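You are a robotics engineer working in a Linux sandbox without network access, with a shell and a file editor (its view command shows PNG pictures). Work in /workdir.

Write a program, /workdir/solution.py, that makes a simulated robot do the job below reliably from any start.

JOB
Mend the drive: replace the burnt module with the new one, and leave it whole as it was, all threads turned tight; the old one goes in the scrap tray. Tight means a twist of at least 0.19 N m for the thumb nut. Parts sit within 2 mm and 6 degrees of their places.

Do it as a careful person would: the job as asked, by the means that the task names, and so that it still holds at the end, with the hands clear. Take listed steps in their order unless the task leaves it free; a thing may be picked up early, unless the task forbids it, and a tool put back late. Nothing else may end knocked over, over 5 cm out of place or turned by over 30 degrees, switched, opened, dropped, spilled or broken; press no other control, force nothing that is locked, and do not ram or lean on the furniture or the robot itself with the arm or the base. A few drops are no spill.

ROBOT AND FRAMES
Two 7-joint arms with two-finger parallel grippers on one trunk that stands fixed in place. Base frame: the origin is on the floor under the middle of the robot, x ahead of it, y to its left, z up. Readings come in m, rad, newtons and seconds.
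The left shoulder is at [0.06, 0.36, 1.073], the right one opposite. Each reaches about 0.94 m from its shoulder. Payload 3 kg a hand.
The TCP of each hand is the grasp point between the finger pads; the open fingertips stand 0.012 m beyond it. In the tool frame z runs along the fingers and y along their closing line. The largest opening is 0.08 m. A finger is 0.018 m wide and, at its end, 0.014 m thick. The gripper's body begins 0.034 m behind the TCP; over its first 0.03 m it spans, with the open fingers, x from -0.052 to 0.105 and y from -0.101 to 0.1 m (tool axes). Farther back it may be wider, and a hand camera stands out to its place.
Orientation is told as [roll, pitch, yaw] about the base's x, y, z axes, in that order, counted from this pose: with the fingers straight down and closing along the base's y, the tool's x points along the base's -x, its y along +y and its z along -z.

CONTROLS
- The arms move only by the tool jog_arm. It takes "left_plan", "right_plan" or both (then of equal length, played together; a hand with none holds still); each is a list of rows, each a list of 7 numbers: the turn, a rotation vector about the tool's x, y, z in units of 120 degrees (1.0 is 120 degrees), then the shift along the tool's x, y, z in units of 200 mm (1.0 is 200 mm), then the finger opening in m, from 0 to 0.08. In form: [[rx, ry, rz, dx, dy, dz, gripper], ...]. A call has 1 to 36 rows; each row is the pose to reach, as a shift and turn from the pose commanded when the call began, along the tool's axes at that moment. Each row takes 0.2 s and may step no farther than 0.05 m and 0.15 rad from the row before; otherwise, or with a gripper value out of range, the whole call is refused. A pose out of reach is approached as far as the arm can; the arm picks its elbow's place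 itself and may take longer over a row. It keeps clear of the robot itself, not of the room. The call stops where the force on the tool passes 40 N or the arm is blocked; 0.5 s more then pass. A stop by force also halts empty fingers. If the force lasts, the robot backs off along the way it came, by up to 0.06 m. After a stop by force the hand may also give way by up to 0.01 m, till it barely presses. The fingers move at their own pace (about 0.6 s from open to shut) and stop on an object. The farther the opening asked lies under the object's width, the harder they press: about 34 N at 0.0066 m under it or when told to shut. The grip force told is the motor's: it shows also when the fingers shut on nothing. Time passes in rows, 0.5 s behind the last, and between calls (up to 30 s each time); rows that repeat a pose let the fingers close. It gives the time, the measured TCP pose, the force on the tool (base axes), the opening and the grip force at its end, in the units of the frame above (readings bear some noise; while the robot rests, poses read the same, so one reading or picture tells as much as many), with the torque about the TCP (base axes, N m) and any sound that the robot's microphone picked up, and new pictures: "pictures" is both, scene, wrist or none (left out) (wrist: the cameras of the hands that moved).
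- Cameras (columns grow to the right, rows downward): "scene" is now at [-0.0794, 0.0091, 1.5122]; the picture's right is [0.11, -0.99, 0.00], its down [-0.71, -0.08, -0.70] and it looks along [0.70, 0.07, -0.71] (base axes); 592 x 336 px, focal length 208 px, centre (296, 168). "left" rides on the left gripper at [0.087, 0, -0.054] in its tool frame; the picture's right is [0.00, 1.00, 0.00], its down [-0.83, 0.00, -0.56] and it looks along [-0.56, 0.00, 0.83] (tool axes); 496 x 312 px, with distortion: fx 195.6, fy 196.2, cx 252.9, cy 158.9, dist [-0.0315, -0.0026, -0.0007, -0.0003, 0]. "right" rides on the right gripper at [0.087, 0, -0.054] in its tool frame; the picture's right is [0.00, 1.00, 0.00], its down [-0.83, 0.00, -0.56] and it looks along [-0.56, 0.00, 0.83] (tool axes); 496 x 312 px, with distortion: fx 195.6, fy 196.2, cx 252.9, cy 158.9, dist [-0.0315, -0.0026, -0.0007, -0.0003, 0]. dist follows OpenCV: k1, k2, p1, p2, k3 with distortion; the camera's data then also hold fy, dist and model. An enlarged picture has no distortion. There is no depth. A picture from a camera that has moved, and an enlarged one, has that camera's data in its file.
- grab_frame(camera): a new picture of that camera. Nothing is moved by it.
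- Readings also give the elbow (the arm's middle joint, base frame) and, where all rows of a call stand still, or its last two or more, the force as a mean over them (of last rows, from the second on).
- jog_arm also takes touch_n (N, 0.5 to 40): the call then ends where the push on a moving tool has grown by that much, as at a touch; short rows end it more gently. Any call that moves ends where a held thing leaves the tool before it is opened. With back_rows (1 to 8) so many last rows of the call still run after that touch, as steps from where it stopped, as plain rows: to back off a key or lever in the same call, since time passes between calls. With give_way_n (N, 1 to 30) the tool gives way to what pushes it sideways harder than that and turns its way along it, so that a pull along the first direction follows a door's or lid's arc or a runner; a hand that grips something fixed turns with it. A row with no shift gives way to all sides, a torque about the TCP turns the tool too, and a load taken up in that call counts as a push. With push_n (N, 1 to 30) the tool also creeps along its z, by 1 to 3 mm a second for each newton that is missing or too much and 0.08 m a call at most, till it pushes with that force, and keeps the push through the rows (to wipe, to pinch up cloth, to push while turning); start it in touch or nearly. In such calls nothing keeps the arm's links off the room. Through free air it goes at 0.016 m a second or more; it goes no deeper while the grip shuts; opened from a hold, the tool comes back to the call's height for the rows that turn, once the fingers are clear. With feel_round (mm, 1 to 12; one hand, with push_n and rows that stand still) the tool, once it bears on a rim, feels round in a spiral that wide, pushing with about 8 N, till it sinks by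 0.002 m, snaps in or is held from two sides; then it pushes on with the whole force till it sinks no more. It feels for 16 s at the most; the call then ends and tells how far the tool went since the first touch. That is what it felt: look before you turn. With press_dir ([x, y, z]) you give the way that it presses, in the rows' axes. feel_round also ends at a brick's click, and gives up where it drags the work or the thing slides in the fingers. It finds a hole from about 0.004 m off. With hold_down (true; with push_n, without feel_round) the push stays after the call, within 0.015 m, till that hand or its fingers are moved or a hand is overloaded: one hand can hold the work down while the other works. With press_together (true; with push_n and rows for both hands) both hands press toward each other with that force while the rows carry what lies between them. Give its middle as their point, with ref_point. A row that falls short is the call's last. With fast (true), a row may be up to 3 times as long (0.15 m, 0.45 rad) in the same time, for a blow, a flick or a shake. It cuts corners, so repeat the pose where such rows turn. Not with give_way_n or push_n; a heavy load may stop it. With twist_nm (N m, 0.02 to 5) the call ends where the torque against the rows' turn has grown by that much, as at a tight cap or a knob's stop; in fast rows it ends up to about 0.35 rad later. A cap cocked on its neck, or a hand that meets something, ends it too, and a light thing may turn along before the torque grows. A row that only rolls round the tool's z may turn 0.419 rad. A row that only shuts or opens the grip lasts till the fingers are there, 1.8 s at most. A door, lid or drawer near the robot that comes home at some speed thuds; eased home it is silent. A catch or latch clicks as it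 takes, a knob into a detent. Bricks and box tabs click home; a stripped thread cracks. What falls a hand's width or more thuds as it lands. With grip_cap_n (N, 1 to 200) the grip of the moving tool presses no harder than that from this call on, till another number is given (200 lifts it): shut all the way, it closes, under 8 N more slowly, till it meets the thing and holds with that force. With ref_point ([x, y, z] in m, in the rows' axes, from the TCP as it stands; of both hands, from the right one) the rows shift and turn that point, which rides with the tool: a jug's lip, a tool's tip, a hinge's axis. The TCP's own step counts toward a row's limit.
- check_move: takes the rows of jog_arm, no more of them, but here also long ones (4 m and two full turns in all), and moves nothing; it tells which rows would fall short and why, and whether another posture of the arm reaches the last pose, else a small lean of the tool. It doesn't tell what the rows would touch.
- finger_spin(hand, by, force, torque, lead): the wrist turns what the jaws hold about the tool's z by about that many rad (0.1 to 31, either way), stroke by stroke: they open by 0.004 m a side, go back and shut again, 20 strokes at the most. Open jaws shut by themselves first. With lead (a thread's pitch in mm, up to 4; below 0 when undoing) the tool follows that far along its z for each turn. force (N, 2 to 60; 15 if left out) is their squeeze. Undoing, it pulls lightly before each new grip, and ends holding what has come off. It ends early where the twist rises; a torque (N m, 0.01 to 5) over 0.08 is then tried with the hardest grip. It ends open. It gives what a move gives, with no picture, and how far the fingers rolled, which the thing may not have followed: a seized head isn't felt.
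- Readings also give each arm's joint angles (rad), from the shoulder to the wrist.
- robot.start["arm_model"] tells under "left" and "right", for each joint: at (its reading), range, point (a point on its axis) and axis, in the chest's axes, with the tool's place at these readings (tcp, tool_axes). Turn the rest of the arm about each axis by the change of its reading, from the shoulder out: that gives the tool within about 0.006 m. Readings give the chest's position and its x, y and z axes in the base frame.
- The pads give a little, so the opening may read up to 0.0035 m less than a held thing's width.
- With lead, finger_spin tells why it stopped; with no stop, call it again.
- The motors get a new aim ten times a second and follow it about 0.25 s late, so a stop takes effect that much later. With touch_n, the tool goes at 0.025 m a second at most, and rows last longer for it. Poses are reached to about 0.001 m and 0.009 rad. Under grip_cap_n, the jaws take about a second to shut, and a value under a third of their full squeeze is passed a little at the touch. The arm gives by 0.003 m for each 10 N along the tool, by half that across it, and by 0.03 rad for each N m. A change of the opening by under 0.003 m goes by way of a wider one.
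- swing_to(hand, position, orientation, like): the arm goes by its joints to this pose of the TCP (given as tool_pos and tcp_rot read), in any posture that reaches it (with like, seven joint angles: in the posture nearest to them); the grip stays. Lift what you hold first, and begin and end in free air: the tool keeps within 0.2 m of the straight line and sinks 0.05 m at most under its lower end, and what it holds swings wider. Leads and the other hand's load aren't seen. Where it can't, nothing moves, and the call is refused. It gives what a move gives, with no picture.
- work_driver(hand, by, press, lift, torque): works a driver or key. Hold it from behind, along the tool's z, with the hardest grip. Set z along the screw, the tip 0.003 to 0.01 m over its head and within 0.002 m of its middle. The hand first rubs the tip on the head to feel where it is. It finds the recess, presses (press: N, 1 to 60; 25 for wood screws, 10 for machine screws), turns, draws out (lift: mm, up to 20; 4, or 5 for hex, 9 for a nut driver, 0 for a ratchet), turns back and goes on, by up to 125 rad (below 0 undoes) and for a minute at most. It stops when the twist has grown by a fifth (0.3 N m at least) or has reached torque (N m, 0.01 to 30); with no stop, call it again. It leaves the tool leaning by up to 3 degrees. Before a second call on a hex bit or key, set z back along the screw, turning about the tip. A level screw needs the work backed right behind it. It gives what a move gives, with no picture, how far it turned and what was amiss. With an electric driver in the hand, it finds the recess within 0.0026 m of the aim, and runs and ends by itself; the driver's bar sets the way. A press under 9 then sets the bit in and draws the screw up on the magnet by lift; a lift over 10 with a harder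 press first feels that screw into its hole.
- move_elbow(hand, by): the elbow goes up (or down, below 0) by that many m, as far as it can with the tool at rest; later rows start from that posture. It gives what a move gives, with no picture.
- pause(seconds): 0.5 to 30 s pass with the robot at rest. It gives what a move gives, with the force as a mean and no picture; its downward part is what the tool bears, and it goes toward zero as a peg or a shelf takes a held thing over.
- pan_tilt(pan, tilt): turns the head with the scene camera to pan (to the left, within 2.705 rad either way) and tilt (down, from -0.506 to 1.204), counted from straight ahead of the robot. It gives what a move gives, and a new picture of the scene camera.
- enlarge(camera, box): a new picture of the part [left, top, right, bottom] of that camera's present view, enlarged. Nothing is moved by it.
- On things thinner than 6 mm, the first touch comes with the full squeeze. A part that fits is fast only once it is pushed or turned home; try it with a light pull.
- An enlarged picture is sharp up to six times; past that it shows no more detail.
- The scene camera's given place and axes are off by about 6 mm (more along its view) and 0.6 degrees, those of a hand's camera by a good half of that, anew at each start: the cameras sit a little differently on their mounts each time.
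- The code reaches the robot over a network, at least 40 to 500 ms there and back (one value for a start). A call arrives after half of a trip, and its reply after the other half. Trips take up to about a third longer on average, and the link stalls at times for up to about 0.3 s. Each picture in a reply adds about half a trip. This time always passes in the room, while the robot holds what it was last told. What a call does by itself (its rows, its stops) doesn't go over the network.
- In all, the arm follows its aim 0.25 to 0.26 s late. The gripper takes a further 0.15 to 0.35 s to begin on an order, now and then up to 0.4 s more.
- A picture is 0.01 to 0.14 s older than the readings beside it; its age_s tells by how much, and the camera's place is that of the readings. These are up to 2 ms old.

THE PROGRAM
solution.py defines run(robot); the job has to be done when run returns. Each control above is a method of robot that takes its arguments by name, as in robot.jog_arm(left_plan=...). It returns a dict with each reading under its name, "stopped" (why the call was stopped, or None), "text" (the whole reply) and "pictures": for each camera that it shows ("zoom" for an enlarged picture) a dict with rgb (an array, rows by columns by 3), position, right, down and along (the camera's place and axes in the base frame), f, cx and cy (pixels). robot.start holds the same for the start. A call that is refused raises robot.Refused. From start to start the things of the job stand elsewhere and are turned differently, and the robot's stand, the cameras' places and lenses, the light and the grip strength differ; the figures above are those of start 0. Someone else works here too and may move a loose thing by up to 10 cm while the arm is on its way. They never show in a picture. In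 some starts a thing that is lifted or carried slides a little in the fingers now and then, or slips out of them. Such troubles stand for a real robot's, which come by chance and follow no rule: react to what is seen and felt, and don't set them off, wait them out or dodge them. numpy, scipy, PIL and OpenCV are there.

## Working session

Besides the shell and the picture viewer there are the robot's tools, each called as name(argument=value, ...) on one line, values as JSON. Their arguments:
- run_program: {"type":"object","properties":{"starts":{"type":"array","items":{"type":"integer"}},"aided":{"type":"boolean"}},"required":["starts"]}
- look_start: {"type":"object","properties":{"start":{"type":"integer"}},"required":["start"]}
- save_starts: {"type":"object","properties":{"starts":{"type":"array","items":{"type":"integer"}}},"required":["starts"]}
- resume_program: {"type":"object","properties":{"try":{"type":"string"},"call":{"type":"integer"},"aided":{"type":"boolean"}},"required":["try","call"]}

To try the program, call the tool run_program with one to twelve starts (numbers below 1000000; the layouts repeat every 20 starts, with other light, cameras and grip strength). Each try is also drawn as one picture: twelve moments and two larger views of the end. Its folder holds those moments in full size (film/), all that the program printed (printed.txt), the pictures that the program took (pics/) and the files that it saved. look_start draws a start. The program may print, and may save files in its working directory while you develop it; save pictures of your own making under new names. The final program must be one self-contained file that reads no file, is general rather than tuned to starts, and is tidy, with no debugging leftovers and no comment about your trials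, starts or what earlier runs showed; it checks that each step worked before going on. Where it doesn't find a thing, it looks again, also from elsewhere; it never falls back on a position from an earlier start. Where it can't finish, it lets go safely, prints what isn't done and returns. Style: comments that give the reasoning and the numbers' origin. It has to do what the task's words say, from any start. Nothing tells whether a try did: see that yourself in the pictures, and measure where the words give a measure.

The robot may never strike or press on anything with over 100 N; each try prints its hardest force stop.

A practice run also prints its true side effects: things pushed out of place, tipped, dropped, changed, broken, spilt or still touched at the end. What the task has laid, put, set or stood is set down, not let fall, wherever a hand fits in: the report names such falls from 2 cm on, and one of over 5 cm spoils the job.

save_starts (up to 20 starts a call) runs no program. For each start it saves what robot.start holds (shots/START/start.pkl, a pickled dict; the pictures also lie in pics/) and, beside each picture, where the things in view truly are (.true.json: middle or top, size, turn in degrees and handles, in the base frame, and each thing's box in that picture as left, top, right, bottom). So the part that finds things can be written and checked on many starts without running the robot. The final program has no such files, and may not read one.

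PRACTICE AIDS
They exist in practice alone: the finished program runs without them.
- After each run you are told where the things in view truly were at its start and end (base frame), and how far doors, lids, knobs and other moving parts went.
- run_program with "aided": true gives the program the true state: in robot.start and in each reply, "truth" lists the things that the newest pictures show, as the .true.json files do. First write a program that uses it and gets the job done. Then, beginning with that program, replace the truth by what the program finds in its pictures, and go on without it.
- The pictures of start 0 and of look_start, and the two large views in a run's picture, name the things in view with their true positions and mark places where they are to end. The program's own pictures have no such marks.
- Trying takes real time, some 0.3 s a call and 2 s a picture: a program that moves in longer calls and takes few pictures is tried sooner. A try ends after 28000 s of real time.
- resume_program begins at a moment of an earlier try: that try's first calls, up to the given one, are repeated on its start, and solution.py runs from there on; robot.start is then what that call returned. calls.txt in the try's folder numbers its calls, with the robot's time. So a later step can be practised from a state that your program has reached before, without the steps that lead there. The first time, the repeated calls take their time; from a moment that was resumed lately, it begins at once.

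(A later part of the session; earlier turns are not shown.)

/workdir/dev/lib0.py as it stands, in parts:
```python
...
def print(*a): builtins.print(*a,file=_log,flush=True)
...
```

View /workdir/v/a.png

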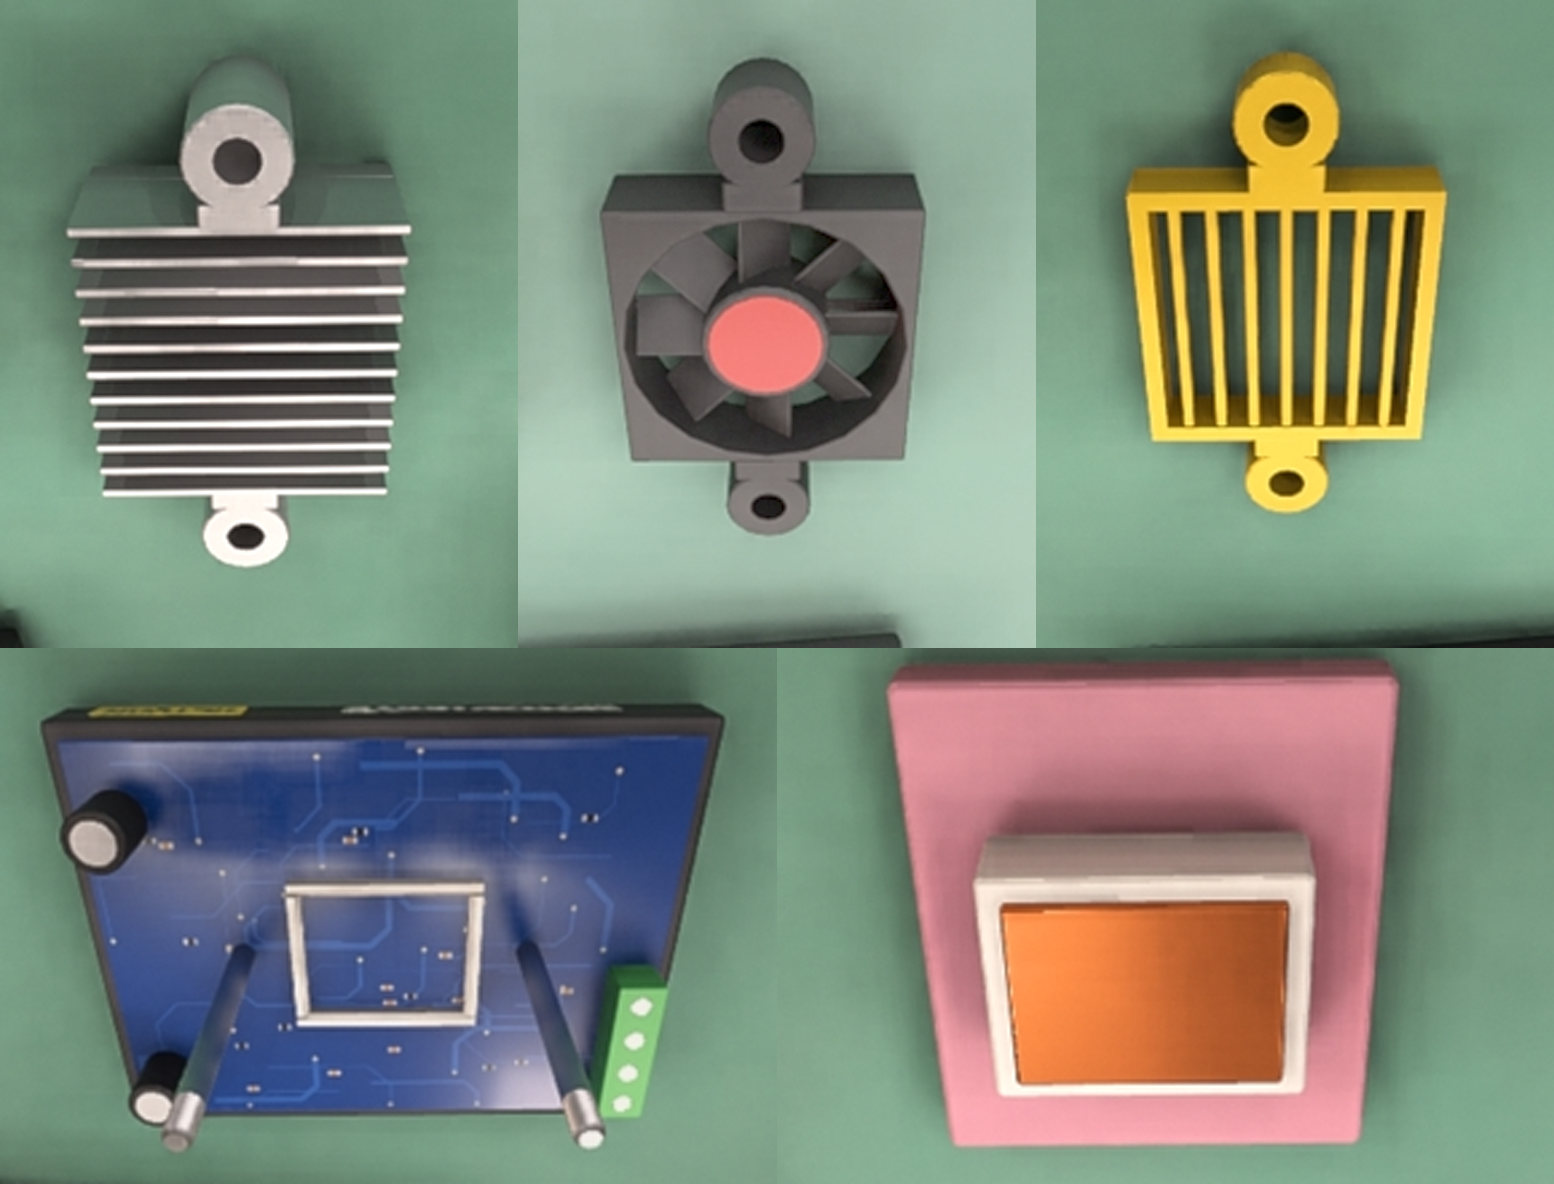

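```bash
cd /workdir; ls; ls dev; cat dev/lib0.py; cat lg.sh; cat mont.py
```

```text
dev
lg.sh
mont.py
pics
runs
shots
solution.py
start0
tab.py
v
e1.py
e10.py
e11.py
e12.py
e13.py
e14.py
e15.py
e16.py
e17.py
e18.py
e19.py
e2.py
e20.py
e3.py
e4.py
e5.py
e6.py
e7.py
e8.py
e9.py
lib0.py
ortho.py
import numpy as np, cv2, pickle, json, time
from scipy.spatial.transform import Rotation as Rot
R0=np.diag([-1.,1.,-1.])
def rot_of(rpy): return Rot.from_euler('xyz',rpy).as_matrix()@R0
def down(yaw): return rot_of([0,0,yaw])
class Arm:
    def __init__(s,robot,side):
        s.robot=robot; s.side=side; s.last=robot.start
        s.p=np.array(robot.start[side+'_tool_pos']); s.R=rot_of(robot.start[side+'_tcp_rot']); s.g=min(0.08,robot.start[side+'_finger_gap'])
    def meas(s,r=None):
        r=r or s.last
        return np.array(r[s.side+'_tool_pos']),rot_of(r[s.side+'_tcp_rot'])
    def rows(s,p,R,g,step=0.04,astep=0.13,hold=0):
        d=s.R.T@(np.asarray(p)-s.p); rv=Rot.from_matrix(s.R.T@R).as_rotvec()
        n=max(1,int(np.ceil(max(np.linalg.norm(d)/step,np.linalg.norm(rv)/astep))))
        rows=[list(rv*k/n/np.radians(120))+list(d*k/n/0.2)+[g] for k in range(1,n+1)]
        return rows+[rows[-1]]*hold
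    def go(s,p=None,R=None,g=None,step=0.04,astep=0.13,hold=0,**kw):
        p=s.p if p is None else np.asarray(p,float); R=s.R if R is None else R; g=s.g if g is None else g
        rows=s.rows(p,R,g,step,astep,hold)
        if len(rows)>36:
            rv=Rot.from_matrix(s.R.T@R).as_rotvec()
            s.go((s.p+p)/2,s.R@Rot.from_rotvec(rv/2).as_matrix(),g,step,astep)
            return s.go(p,R,g,step,astep,hold,**kw)
        r=s.robot.jog_arm(**{s.side+'_plan':[[float(x) for x in q] for q in rows]},**kw)
        s.last=r; s.g=g
        if r['stopped']:
            print('STOPPED',r['stopped']); s.p,s.R=s.meas()
        else: s.p,s.R=p,R
        return r
    def sync(s,r):
        s.last=r; s.p,s.R=s.meas(); return r
    def show(s,tag=''):
        r=s.last; k=s.side
        print(tag,'t',r['time_s'],'cmd',np.round(s.p,4),'pos',r[k+'_tool_pos'],'rot',r[k+'_tcp_rot'],'F',r[k+'_ft_force'],'T',r[k+'_torque'],'gap',r[k+'_finger_gap'],r[k+'_gripper_force'],'stop',r['stopped'])
def save(name,pic,extra=None):
    cv2.imwrite(name+'.png',np.ascontiguousarray(pic['rgb'][:,:,::-1]))
    pickle.dump(dict(pic,extra=extra),open(name+'.pkl','wb'))
def thing(r,name,i=0):
    T=r['truth']
    if isinstance(T,dict): T=T['things']
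    return [t for t in T if t['name']==name and 'centre' in t][i]
def proj(pic,P):
    q=np.asarray(P,float)-pic['position']; x=(q@pic['right'])/(q@pic['along']); y=(q@pic['down'])/(q@pic['along'])
    if 'dist' in pic:
        k1,k2,p1,p2,k3=pic['dist']; r2=x*x+y*y; k=1+k1*r2+k2*r2*r2
        x,y=x*k+2*p1*x*y+p2*(r2+2*x*x),y*k+p1*(r2+2*y*y)+2*p2*x*y
    return np.array([pic['cx']+pic['f']*x,pic['cy']+pic.get('fy',pic['f'])*y])
CAM_P=np.array([0.087,0,-0.054]); CAM_R=np.array([[0,1,0],[-0.8275,0,-0.5616],[-0.5616,0,0.8275]])
def zoom(arm,P,mag,name):
    p,R=arm.meas()
    pic=dict(position=p+R@CAM_P,right=R@CAM_R[0],down=R@CAM_R[1],along=R@CAM_R[2],f=195.6,cx=252.9,cy=158.9)
    u,v=proj(pic,P); w,h=248/mag,156/mag
    u=np.clip(u,w,496-w); v=np.clip(v,h,312-h)
    r=arm.robot.enlarge(camera=arm.side,box=[int(round(u-w)),int(round(v-h)),int(round(u+w)),int(round(v+h))])
    save(name,r['pictures']['zoom'],dict(p=p,R=R,truth=r.get('truth')))
    return r
def short(r):
    return '\n'.join(l for l in r['text'].split('\n') if not l.startswith(('right_','chest','head','left_elbow')))
def tr(r,names=('motor drive','new module','drive heat sink','drive fan','finger guard','thumb nut','burnt module')):
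    for t in r['truth']:
        if t['name'] in names and 'centre' in t: print('   ',t['name'],t['centre'],t['yaw'],t['tilt'],t['foot_top_z'])
import builtins
_log=open('log.txt','w')
def print(*a): builtins.print(*a,file=_log,flush=True)
def raw(arm,rows,**kw):
    rr=[[float(x) for x in (*(np.array(q[:3])/np.radians(120)),*(np.array(q[3:6])/0.2),q[6])] for q in rows]
    r=arm.robot.jog_arm(**{arm.side+'_plan':rr},**kw); arm.last=r; q=rows[-1]; arm.g=q[6]
    if r['stopped']: arm.p,arm.R=arm.meas()
    else:
        arm.p=arm.p+arm.R@np.array(q[3:6]); arm.R=arm.R@Rot.from_rotvec(q[:3]).as_matrix()
    return r
def roll_rows(a0,a1,z0,z1,g,step=0.41):
    n=int(np.ceil(abs(a1-a0)/step))
    return [[0,0,a0+(a1-a0)*k/n,0,0,z0+(z1-z0)*k/n,g] for k in range(1,n+1)]
def show2(arm,tag=''):
    r=arm.last;k=arm.side
    print(tag,'t',r['time_s'],'err',np.round((np.array(r[k+'_tool_pos'])-arm.p)*1e3,1),'z',r[k+'_tool_pos'][2],'rot',r[k+'_tcp_rot'],'F',r.get(k+'_mean force',r[k+'_ft_force']),'T',r[k+'_torque'],'gap',r[k+'_finger_gap'],r[k+'_gripper_force'],'q',r[k+'_joint angles'],r['stopped'],[l for l in r['text'].split('\n') if 'sound' in l or 'hear' in l])
def yaw_of(R): return np.arctan2(-R[1,0],-R[0,0])
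def fine(L,p,R,n=2):
    L.go(p,R,step=0.01,hold=1)
    for k in range(n):
        pm,Rm=L.meas(); e=p-pm
        if np.abs(e).max()<0.0005: break
        L.go(L.p+e)
def lean(yaw,t): return down(yaw)@Rot.from_rotvec([0,-np.radians(t),0]).as_matrix()
def txt(r): print('      TEXT',[l for l in r['text'].split('\n') if not l.startswith(('right_','left_','left joints','chest','head','time'))])
Z=np.array([0,0,1.])
def flat(p): return np.array([p[0],p[1],0.])
#!/bin/bash
sed -e 's/rot \[[^]]*\]//; s/q \[[^]]*\]//; s/stopped in row.*as the tool got/TOUCH/' $1/log.txt | grep -v ^STOPPED
import sys,cv2,numpy as np
out=sys.argv[1]; cols=int(sys.argv[2]); sc=float(sys.argv[3]); fs=sys.argv[4:]
ims=[cv2.imread(f) for f in fs]
ims=[cv2.resize(i,None,fx=sc,fy=sc,interpolation=cv2.INTER_CUBIC if sc>1 else cv2.INTER_AREA) for i in ims]
h=max(i.shape[0] for i in ims); w=max(i.shape[1] for i in ims)
rows=(len(ims)+cols-1)//cols
M=np.zeros((rows*h,cols*w,3),np.uint8)
for k,i in enumerate(ims):
    M[k//cols*h:k//cols*h+i.shape[0],k%cols*w:k%cols*w+i.shape[1]]=i
    cv2.putText(M,fs[k].split('/')[-1][:-4],(k%cols*w+3,k//cols*h+12),0,0.4,(0,255,255),1)
cv2.imwrite(out,M)
```

```bash
cd /workdir; cat dev/ortho.py; cat dev/e20.py; ls runs; ls runs/006_start3 runs/018_start3
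```

```text
import sys,pickle,numpy as np,cv2
sys.path.insert(0,'dev')
def proj(pic,P):
    q=np.asarray(P,float)-pic['position']; d=q@pic['along']; x=(q@pic['right'])/d; y=(q@pic['down'])/d
    ok=(d>0.01)&(x*x+y*y<3.2)
    if 'dist' in pic:
        k1,k2,p1,p2,k3=pic['dist']; r2=x*x+y*y; k=1+k1*r2+k2*r2*r2
        x,y=x*k+2*p1*x*y+p2*(r2+2*x*x),y*k+p1*(r2+2*y*y)+2*p2*x*y
    return np.where(ok,pic['cx']+pic['f']*x,-9),np.where(ok,pic['cy']+pic.get('fy',pic['f'])*y,-9)
def ortho(pic,z=0.74,res=0.0028):
    X,Y=np.meshgrid(np.arange(1.15,0.15,-res),np.arange(0.75,-0.35,-res),indexing='ij')
    u,v=proj(pic,np.stack([X,Y,X*0+z],-1))
    return cv2.remap(np.ascontiguousarray(pic['rgb']),u.astype('f'),v.astype('f'),cv2.INTER_LINEAR)
if __name__=='__main__':
    ims=[]
    for s in (0,2,3,4,5,6,8,9,14,15,17,19):
        p=pickle.load(open(f'runs/006_start{s}/sur_l.pkl','rb')); im=ortho(p)[:,:,::-1].copy(); cv2.putText(im,str(s),(5,15),0,.5,(0,255,255)); ims.append(im)
    cv2.imwrite('v/a.png',np.vstack([np.hstack(ims[i:i+4]) for i in (0,4,8)]))
def run(robot):
    L=Arm(robot,'left'); Rr=Arm(robot,'right')
    nuts=[np.array(thing(robot.start,'thumb nut',i)['centre']) for i in range(2)]
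    Rr.go([0.35,-0.40,1.15])
    def state(tag):
        h=[l for l in L.last['text'].split('\n') if 'hear' in l]; T=L.last['left_torque'][2]; y=np.degrees(L.last['left_tcp_rot'][2]); st=L.last['stopped'] is not None; t=L.last['time_s']
        r=zoom(L,L.p-Z*0.01,1.2,'x'); g=lambda n:thing(r,n)
        print(tag,'t',t,'tool',round(y),'z',L.last['left_tool_pos'][2],'T',T,'F',L.last['left_ft_force'],L.last['left_finger_gap'],'STOP' if st else '','D',g('motor drive')['yaw'],'G',g('finger guard')['foot_top_z'],'N',g('thumb nut')['yaw'],g('thumb nut')['centre'][2],g('thumb nut')['foot_top_z'],h)
        return r
    S=4.712; G=0.0205
    n=nuts[0]; L.go([n[0],n[1],0.88],down(-1.2),g=0.04); raw(L,roll_rows(0,L.last['left_joint angles'][6]+3.1,0,0,0.036)); fine(L,flat(n)+Z*0.8395,L.R)
    for k in range(11):
        g=0.0 if k==0 else G
        raw(L,[[0,0,0,0,0,0,g]]+roll_rows(0,-S,0,-S/6283,g))
        if k>=6:
            p=L.p; r=L.go(L.p+Z*0.005,step=0.001,touch_n=3.5); state('pull')
            if not r['stopped']: break
            L.go(p)
        raw(L,[[0,0,0,0,0,0,0.034]]+roll_rows(0,S,0,0,0.034))
    L.go(L.p+Z*0.006); state('off')
    var=int(abs(thing(robot.start,'motor drive')['yaw']))%4
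    raw(L,roll_rows(0,0.3*var,0,0,G))
    L.go(L.p-Z*0.016,step=0.0015,touch_n=[3,6,3,6][var]); state('touch')
    r=raw(L,roll_rows(0,S-0.3*var,0,0,G,0.3),push_n=[2,3,5,8][var]); L.sync(r); state('start')
    for k in range(10):
        raw(L,[[0,0,0,0,0,0,0.034]]+roll_rows(0,-S,0,0,0.034)); raw(L,[[0,0,0,0,0,0,G]])
        r=raw(L,roll_rows(0,S,0,S/6283,G),twist_nm=0.12); state('turn')
        if r['stopped']: break
    raw(L,[[0,0,0,0,0,0,0.034]]+roll_rows(0,L.last['left_joint angles'][6]-1.6,0,0,0.034)); raw(L,[[0,0,0,0,0,0,0.0]])
    for k in range(20):
        raw(L,[[0,0,0.15,0,0,0,0.0]]); state('step')
002_start1
003_start1
004_start1
005_start1
006_start0
006_start14
006_start15
006_start17
006_start19
006_start2
006_start3
006_start4
006_start5
006_start6
006_start8
006_start9
007_start0
007_start17
007_start19
007_start3
008_start3
009_start3
010_start3
011_start3
012_start21
012_start22
012_start24
012_start25
012_start26
012_start27
012_start28
012_start29
012_start30
012_start31
012_start32
012_start33
013_start3
014_start3
015_start3
016_start3
017_start3
018_start3
019_start3
020_start3
021_start3
022_start3
023_start1
023_start2
023_start3
023_start7
024_start10
024_start12
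024_start2
024_start3
runs/006_start3:
cal0.pkl
cal0.png
cal1.pkl
cal1.png
cal2.pkl
cal2.png
calls.txt
film
film.png
pics
printed.txt
solution.py
start.pkl
sur_l.pkl
sur_l.png
sur_s.pkl
sur_s.png

runs/018_start3:
calls.txt
fan_before.pkl
fan_before.png
fan_held.pkl
fan_held.png
fan_over.pkl
fan_over.png
film
film.png
guard_before.pkl
guard_before.png
guard_held.pkl
guard_held.png
guard_over.pkl
guard_over.png
log.txt
new_held.pkl
new_held.png
new_over.pkl
new_over.png
nut_before.pkl
nut_before.png
nut_held.pkl
nut_held.png
nut_over.pkl
nut_over.png
nut_table.pkl
nut_table.png
nut_touch.pkl
nut_touch.png
nut_turn0.pkl
nut_turn0.png
nut_turn1.pkl
nut_turn1.png
nut_turn2.pkl
nut_turn2.png
nut_turn3.pkl
nut_turn3.png
pics
printed.txt
sink_before.pkl
sink_before.png
sink_held.pkl
sink_held.png
sink_over.pkl
sink_over.png
solution.py
```

```bash
cd /workdir; python mont.py v/a.png 3 1.0 runs/006_start3/{sur_l,cal0,cal1,cal2}.png runs/018_start3/{new_held,new_over,sink_before,sink_held,sink_over,fan_held,guard_held,nut_before}.png; python - <<'E'
import pickle
for n in ('sur_l','cal0','cal1','cal2'):
    p=pickle.load(open(f'runs/006_start3/{n}.pkl','rb')); print(n,{k:(v if k not in('rgb','extra') else None) for k,v in p.items()}, p['rgb'].shape); 
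print(p['extra'])
E
grep -n "cal" -B3 -A6 dev/e5.py | head -60
```

```text
sur_l {'position': array([0.5725, 0.2019, 1.113 ]), 'right': array([4.795e-01, 8.776e-01, 7.000e-04]), 'down': array([ 0.7259, -0.3971,  0.5616]), 'along': array([ 0.4931, -0.2687, -0.8274]), 'f': 195.6, 'cx': 252.9, 'cy': 158.9, 'fy': 196.2, 'dist': array([-0.0315, -0.0026, -0.0007, -0.0003,  0.    ]), 'model': 'radial', 'age_s': 0.046, 'rgb': None, 'extra': None} (312, 496, 3)
cal0 {'position': array([0.6815, 0.1624, 0.9922]), 'right': array([ 0.2952,  0.9554, -0.0022]), 'down': array([ 0.7898, -0.2428,  0.5632]), 'along': array([ 0.5376, -0.168 , -0.8263]), 'f': 342.0, 'cx': 244.6, 'cy': 221.5, 'age_s': 0.044, 'rgb': None, 'extra': None} (312, 496, 3)
cal1 {'position': array([0.7924, 0.221 , 0.9306]), 'right': array([ 9.555e-01, -2.952e-01, -6.000e-04]), 'down': array([-0.2436, -0.7895,  0.5633]), 'along': array([-0.1667, -0.5382, -0.8262]), 'f': 343.9, 'cx': 244.6, 'cy': 174.4, 'age_s': 0.037, 'rgb': None, 'extra': None} (312, 496, 3)
cal2 {'position': array([0.8502, 0.1113, 0.9604]), 'right': array([-0.2977, -0.9547, -0.0039]), 'down': array([-0.7907,  0.2443,  0.5614]), 'along': array([-0.535 ,  0.1702, -0.8275]), 'f': 342.2, 'cx': 246.5, 'cy': 202.5, 'age_s': 0.037, 'rgb': None, 'extra': None} (312, 496, 3)
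{'p': array([0.7679, 0.1379, 0.9068]), 'R': array([[ 0.95426815, -0.29893938,  0.00274794],
       [-0.29895034, -0.95425324,  0.00542663],
       [ 0.001     , -0.00599996, -0.9999815 ]]), 'truth': [{'name': 'motor drive', 'centre': [0.768, 0.138, 0.787], 'size': [0.15, 0.11, 0.094], 'yaw': -129.0, 'tilt': 0, 'foot_top_z': [0.74, 0.833]}, {'name': 'new module', 'centre': [0.445, 0.008, 0.755], 'size': [0.04, 0.032, 0.014], 'yaw': -60.0, 'tilt': 0, 'foot_top_z': [0.748, 0.762]}, {'name': 'drive heat sink', 'centre': [0.768, 0.138, 0.786], 'size': [0.088, 0.05, 0.024], 'yaw': -129.0, 'tilt': 0, 'foot_top_z': [0.774, 0.798]}, {'name': 'drive fan', 'centre': [0.768, 0.138, 0.805], 'size': [0.088, 0.05, 0.015], 'yaw': -129.0, 'tilt': 0, 'foot_top_z': [0.798, 0.813]}, {'name': 'finger guard', 'centre': [0.768, 0.138, 0.818], 'size': [0.088, 0.05, 0.01], 'yaw': -129.0, 'tilt': 0, 'foot_top_z': [0.813, 0.823]}, {'name': 'thumb nut', 'centre': [0.791, 0.166, 0.83], 'size': [0.026, 0.026, 0.015], 'yaw': -129.0, 'tilt': 0, 'foot_top_z': [0.823, 0.838]}, {'name': 'thumb nut', 'centre': [0.746, 0.11, 0.83], 'size': [0.026, 0.026, 0.015], 'yaw': -129.0, 'tilt': 0, 'foot_top_z': [0.823, 0.838]}, {'name': 'scrap tray', 'top': [0.558, -0.093, 0.744], 'size': [0.1, 0.08], 'yaw': 166.0}, {'name': 'mini reel', 'centre': [0.919, 0.285, 0.793], 'size': [0.011, 0.1, 0.1], 'yaw': -135.0, 'tilt': 1, 'foot_top_z': [0.742, 0.844]}, {'name': 'motor drive leaflet', 'centre': [0.798, -0.119, 0.873], 'size': [0.42, 0.193, 0.265], 'yaw': -135.0, 'tilt': 0, 'foot_top_z': [0.74, 1.005]}, {'name': 'mini reel', 'centre': [0.943, 0.309, 0.793], 'size': [0.011, 0.1, 0.1], 'yaw': -135.0, 'tilt': 1, 'foot_top_z': [0.742, 0.844]}, {'name': 'placer nozzle', 'centre': [0.868, 0.371, 0.769], 'size': [0.016, 0.016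, 0.032], 'yaw': -135.0, 'tilt': 0, 'foot_top_z': [0.753, 0.785]}, {'name': 'mini reel', 'centre': [0.967, 0.333, 0.793], 'size': [0.011, 0.1, 0.1], 'yaw': -135.0, 'tilt': 1, 'foot_top_z': [0.742, 0.844]}, {'name': 'reel stand', 'centre': [0.933, 0.343, 0.751], 'size': [0.136, 0.186, 0.023], 'yaw': -135.0, 'tilt': 0, 'foot_top_z': [0.74, 0.763]}, {'name': 'placer nozzle', 'centre': [0.904, 0.408, 0.769], 'size': [0.016, 0.016, 0.032], 'yaw': -135.0, 'tilt': 0, 'foot_top_z': [0.753, 0.785]}, {'name': 'mini reel', 'centre': [0.991, 0.357, 0.793], 'size': [0.011, 0.1, 0.1], 'yaw': -135.0, 'tilt': 1, 'foot_top_z': [0.742, 0.844]}]}
```

View /workdir/v/a.png

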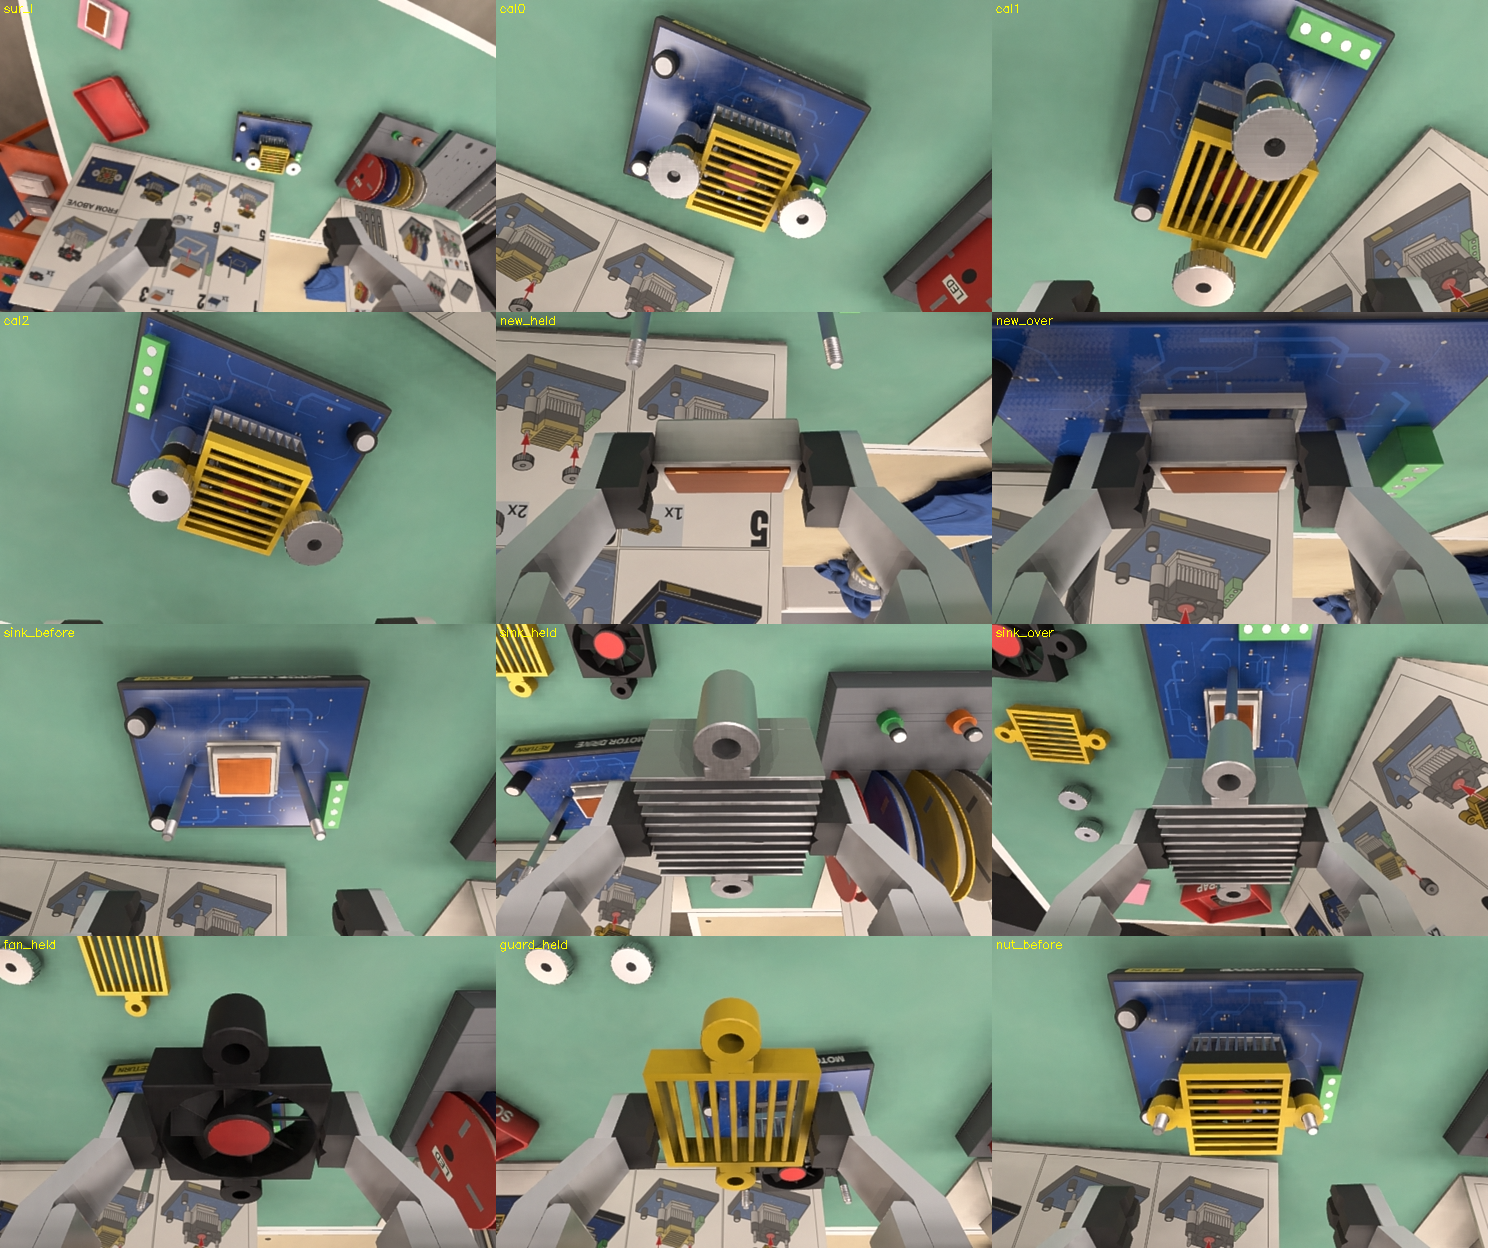

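```bash
cd /workdir; python mont.py v/a.png 3 1.2 runs/018_start3/{nut_table,nut_held,nut_over}.png runs/016_start3/{burnt_held,tray,new_table,sink_before}.png runs/007_start3/{p3_on0,p2_on1}.png; cat runs/018_start3/pics/*scene*.json 2>/dev/null | head -5; python - <<'E'
import pickle,numpy as np
for s in range(20):
    st=pickle.load(open(f'shots/{s}/start.pkl','rb'))
    from scipy.spatial.transform import Rotation as Rot
    p=st['pictures']['left']; R=Rot.from_euler('xyz',st['left_tcp_rot']).as_matrix()@np.diag([-1,1,-1.])
    print(s,np.round(R.T@(np.array(p['position'])-st['left_tool_pos']),4),np.round(R.T@p['along'],3),p['f'],p['cx'],p['cy'],st['left_tool_pos'],st['right_tool_pos'],st['chest position'])
E
```

```text
0 [ 0.0869  0.0001 -0.0535] [-0.562 -0.001  0.828] 195.6 252.9 158.9 [0.5519, 0.2435, 1.035] [0.5378, -0.1331, 1.0997] [-0.0, 0.0001, 1.0728]
1 [ 0.0868  0.0002 -0.0533] [-0.563  0.001  0.827] 195.6 252.9 158.9 [0.448, 0.4498, 1.1149] [0.5867, -0.007, 1.1129] [0.0001, -0.0, 1.0731]
2 [ 0.0856 -0.0002 -0.052 ] [-0.562 -0.001  0.827] 195.6 252.9 158.9 [0.4534, 0.3943, 1.1086] [0.4083, -0.0433, 1.0608] [0.0, 0.0001, 1.0733]
3 [ 0.087   0.     -0.0537] [-0.562 -0.     0.827] 195.6 252.9 158.9 [0.5255, 0.3546, 1.1021] [0.4787, -0.0795, 1.0711] [0.0001, 0.0001, 1.0731]
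4 [ 0.0864 -0.0003 -0.0532] [-0.563  0.     0.827] 195.6 252.9 158.9 [0.4553, 0.3675, 1.1096] [0.4093, -0.0304, 1.0989] [-0.0001, -0.0, 1.0729]
5 [ 0.0868  0.0004 -0.0534] [-0.561  0.001  0.828] 195.6 252.9 158.9 [0.4572, 0.2873, 1.0692] [0.5519, -0.1694, 1.0804] [0.0001, 0.0001, 1.073]
6 [ 0.0883  0.     -0.0522] [-0.563  0.     0.826] 195.6 252.9 158.9 [0.4851, 0.2363, 1.0901] [0.5879, -0.2312, 1.0875] [0.0001, -0.0, 1.0729]
7 [ 0.0867 -0.0003 -0.0537] [-0.562 -0.001  0.827] 195.6 252.9 158.9 [0.5033, 0.4675, 1.0809] [0.6899, -0.1089, 1.0888] [-0.0001, -0.0001, 1.073]
8 [ 0.0869  0.0001 -0.0535] [-0.562 -0.     0.827] 195.6 252.9 158.9 [0.5224, 0.2881, 1.0182] [0.5443, -0.1843, 1.0292] [-0.0001, -0.0002, 1.0728]
9 [ 0.0864  0.0003 -0.0536] [-0.564 -0.002  0.826] 195.6 252.9 158.9 [0.6085, 0.2752, 1.0282] [0.5636, -0.2105, 1.0821] [-0.0, 0.0, 1.073]
10 [ 0.0863  0.0002 -0.0536] [-0.561 -0.001  0.828] 195.6 252.9 158.9 [0.4864, 0.222, 1.0694] [0.5534, -0.1893, 1.0342] [0.0, 0.0001, 1.0731]
11 [ 0.0862  0.     -0.0533] [-0.561  0.001  0.828] 195.6 252.9 158.9 [0.4717, 0.2715, 1.1123] [0.4878, -0.1709, 1.0802] [0.0001, 0.0, 1.073]
12 [ 0.0864  0.0005 -0.0536] [-0.562  0.001  0.827] 195.6 252.9 158.9 [0.5753, 0.3593, 1.0798] [0.6225, -0.1665, 1.0599] [0.0001, -0.0001, 1.0729]
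13 [ 0.0868  0.0002 -0.0535] [-0.563 -0.002  0.826] 195.6 252.9 158.9 [0.4761, 0.3403, 1.0971] [0.6823, -0.1059, 1.0908] [-0.0001, 0.0, 1.073]
14 [ 0.0872  0.0002 -0.0534] [-0.564  0.001  0.826] 195.6 252.9 158.9 [0.4782, 0.2902, 1.1153] [0.4074, -0.0512, 1.0892] [-0.0001, -0.0, 1.0732]
15 [ 0.0866  0.0002 -0.0536] [-0.562  0.001  0.827] 195.6 252.9 158.9 [0.4877, 0.2314, 1.0742] [0.5302, -0.2827, 1.0972] [-0.0001, 0.0002, 1.0732]
16 [ 0.0862 -0.0003 -0.0531] [-0.561 -0.001  0.828] 195.6 252.9 158.9 [0.4814, 0.3233, 1.1078] [0.4816, -0.0598, 1.0376] [-0.0001, 0.0001, 1.0732]
17 [ 0.087   0.0004 -0.0532] [-0.562 -0.     0.827] 195.6 252.9 158.9 [0.5429, 0.3654, 1.0544] [0.5107, -0.1759, 1.0983] [0.0, -0.0, 1.0731]
18 [ 0.0869  0.     -0.0533] [-0.562 -0.001  0.827] 195.6 252.9 158.9 [0.5909, 0.3053, 1.0872] [0.5545, -0.2003, 1.076] [0.0, 0.0, 1.0732]
19 [ 0.0865 -0.0004 -0.0533] [-0.563  0.     0.827] 195.6 252.9 158.9 [0.5453, 0.2666, 1.0615] [0.5413, -0.2244, 1.1158] [0.0001, -0.0001, 1.0731]
```

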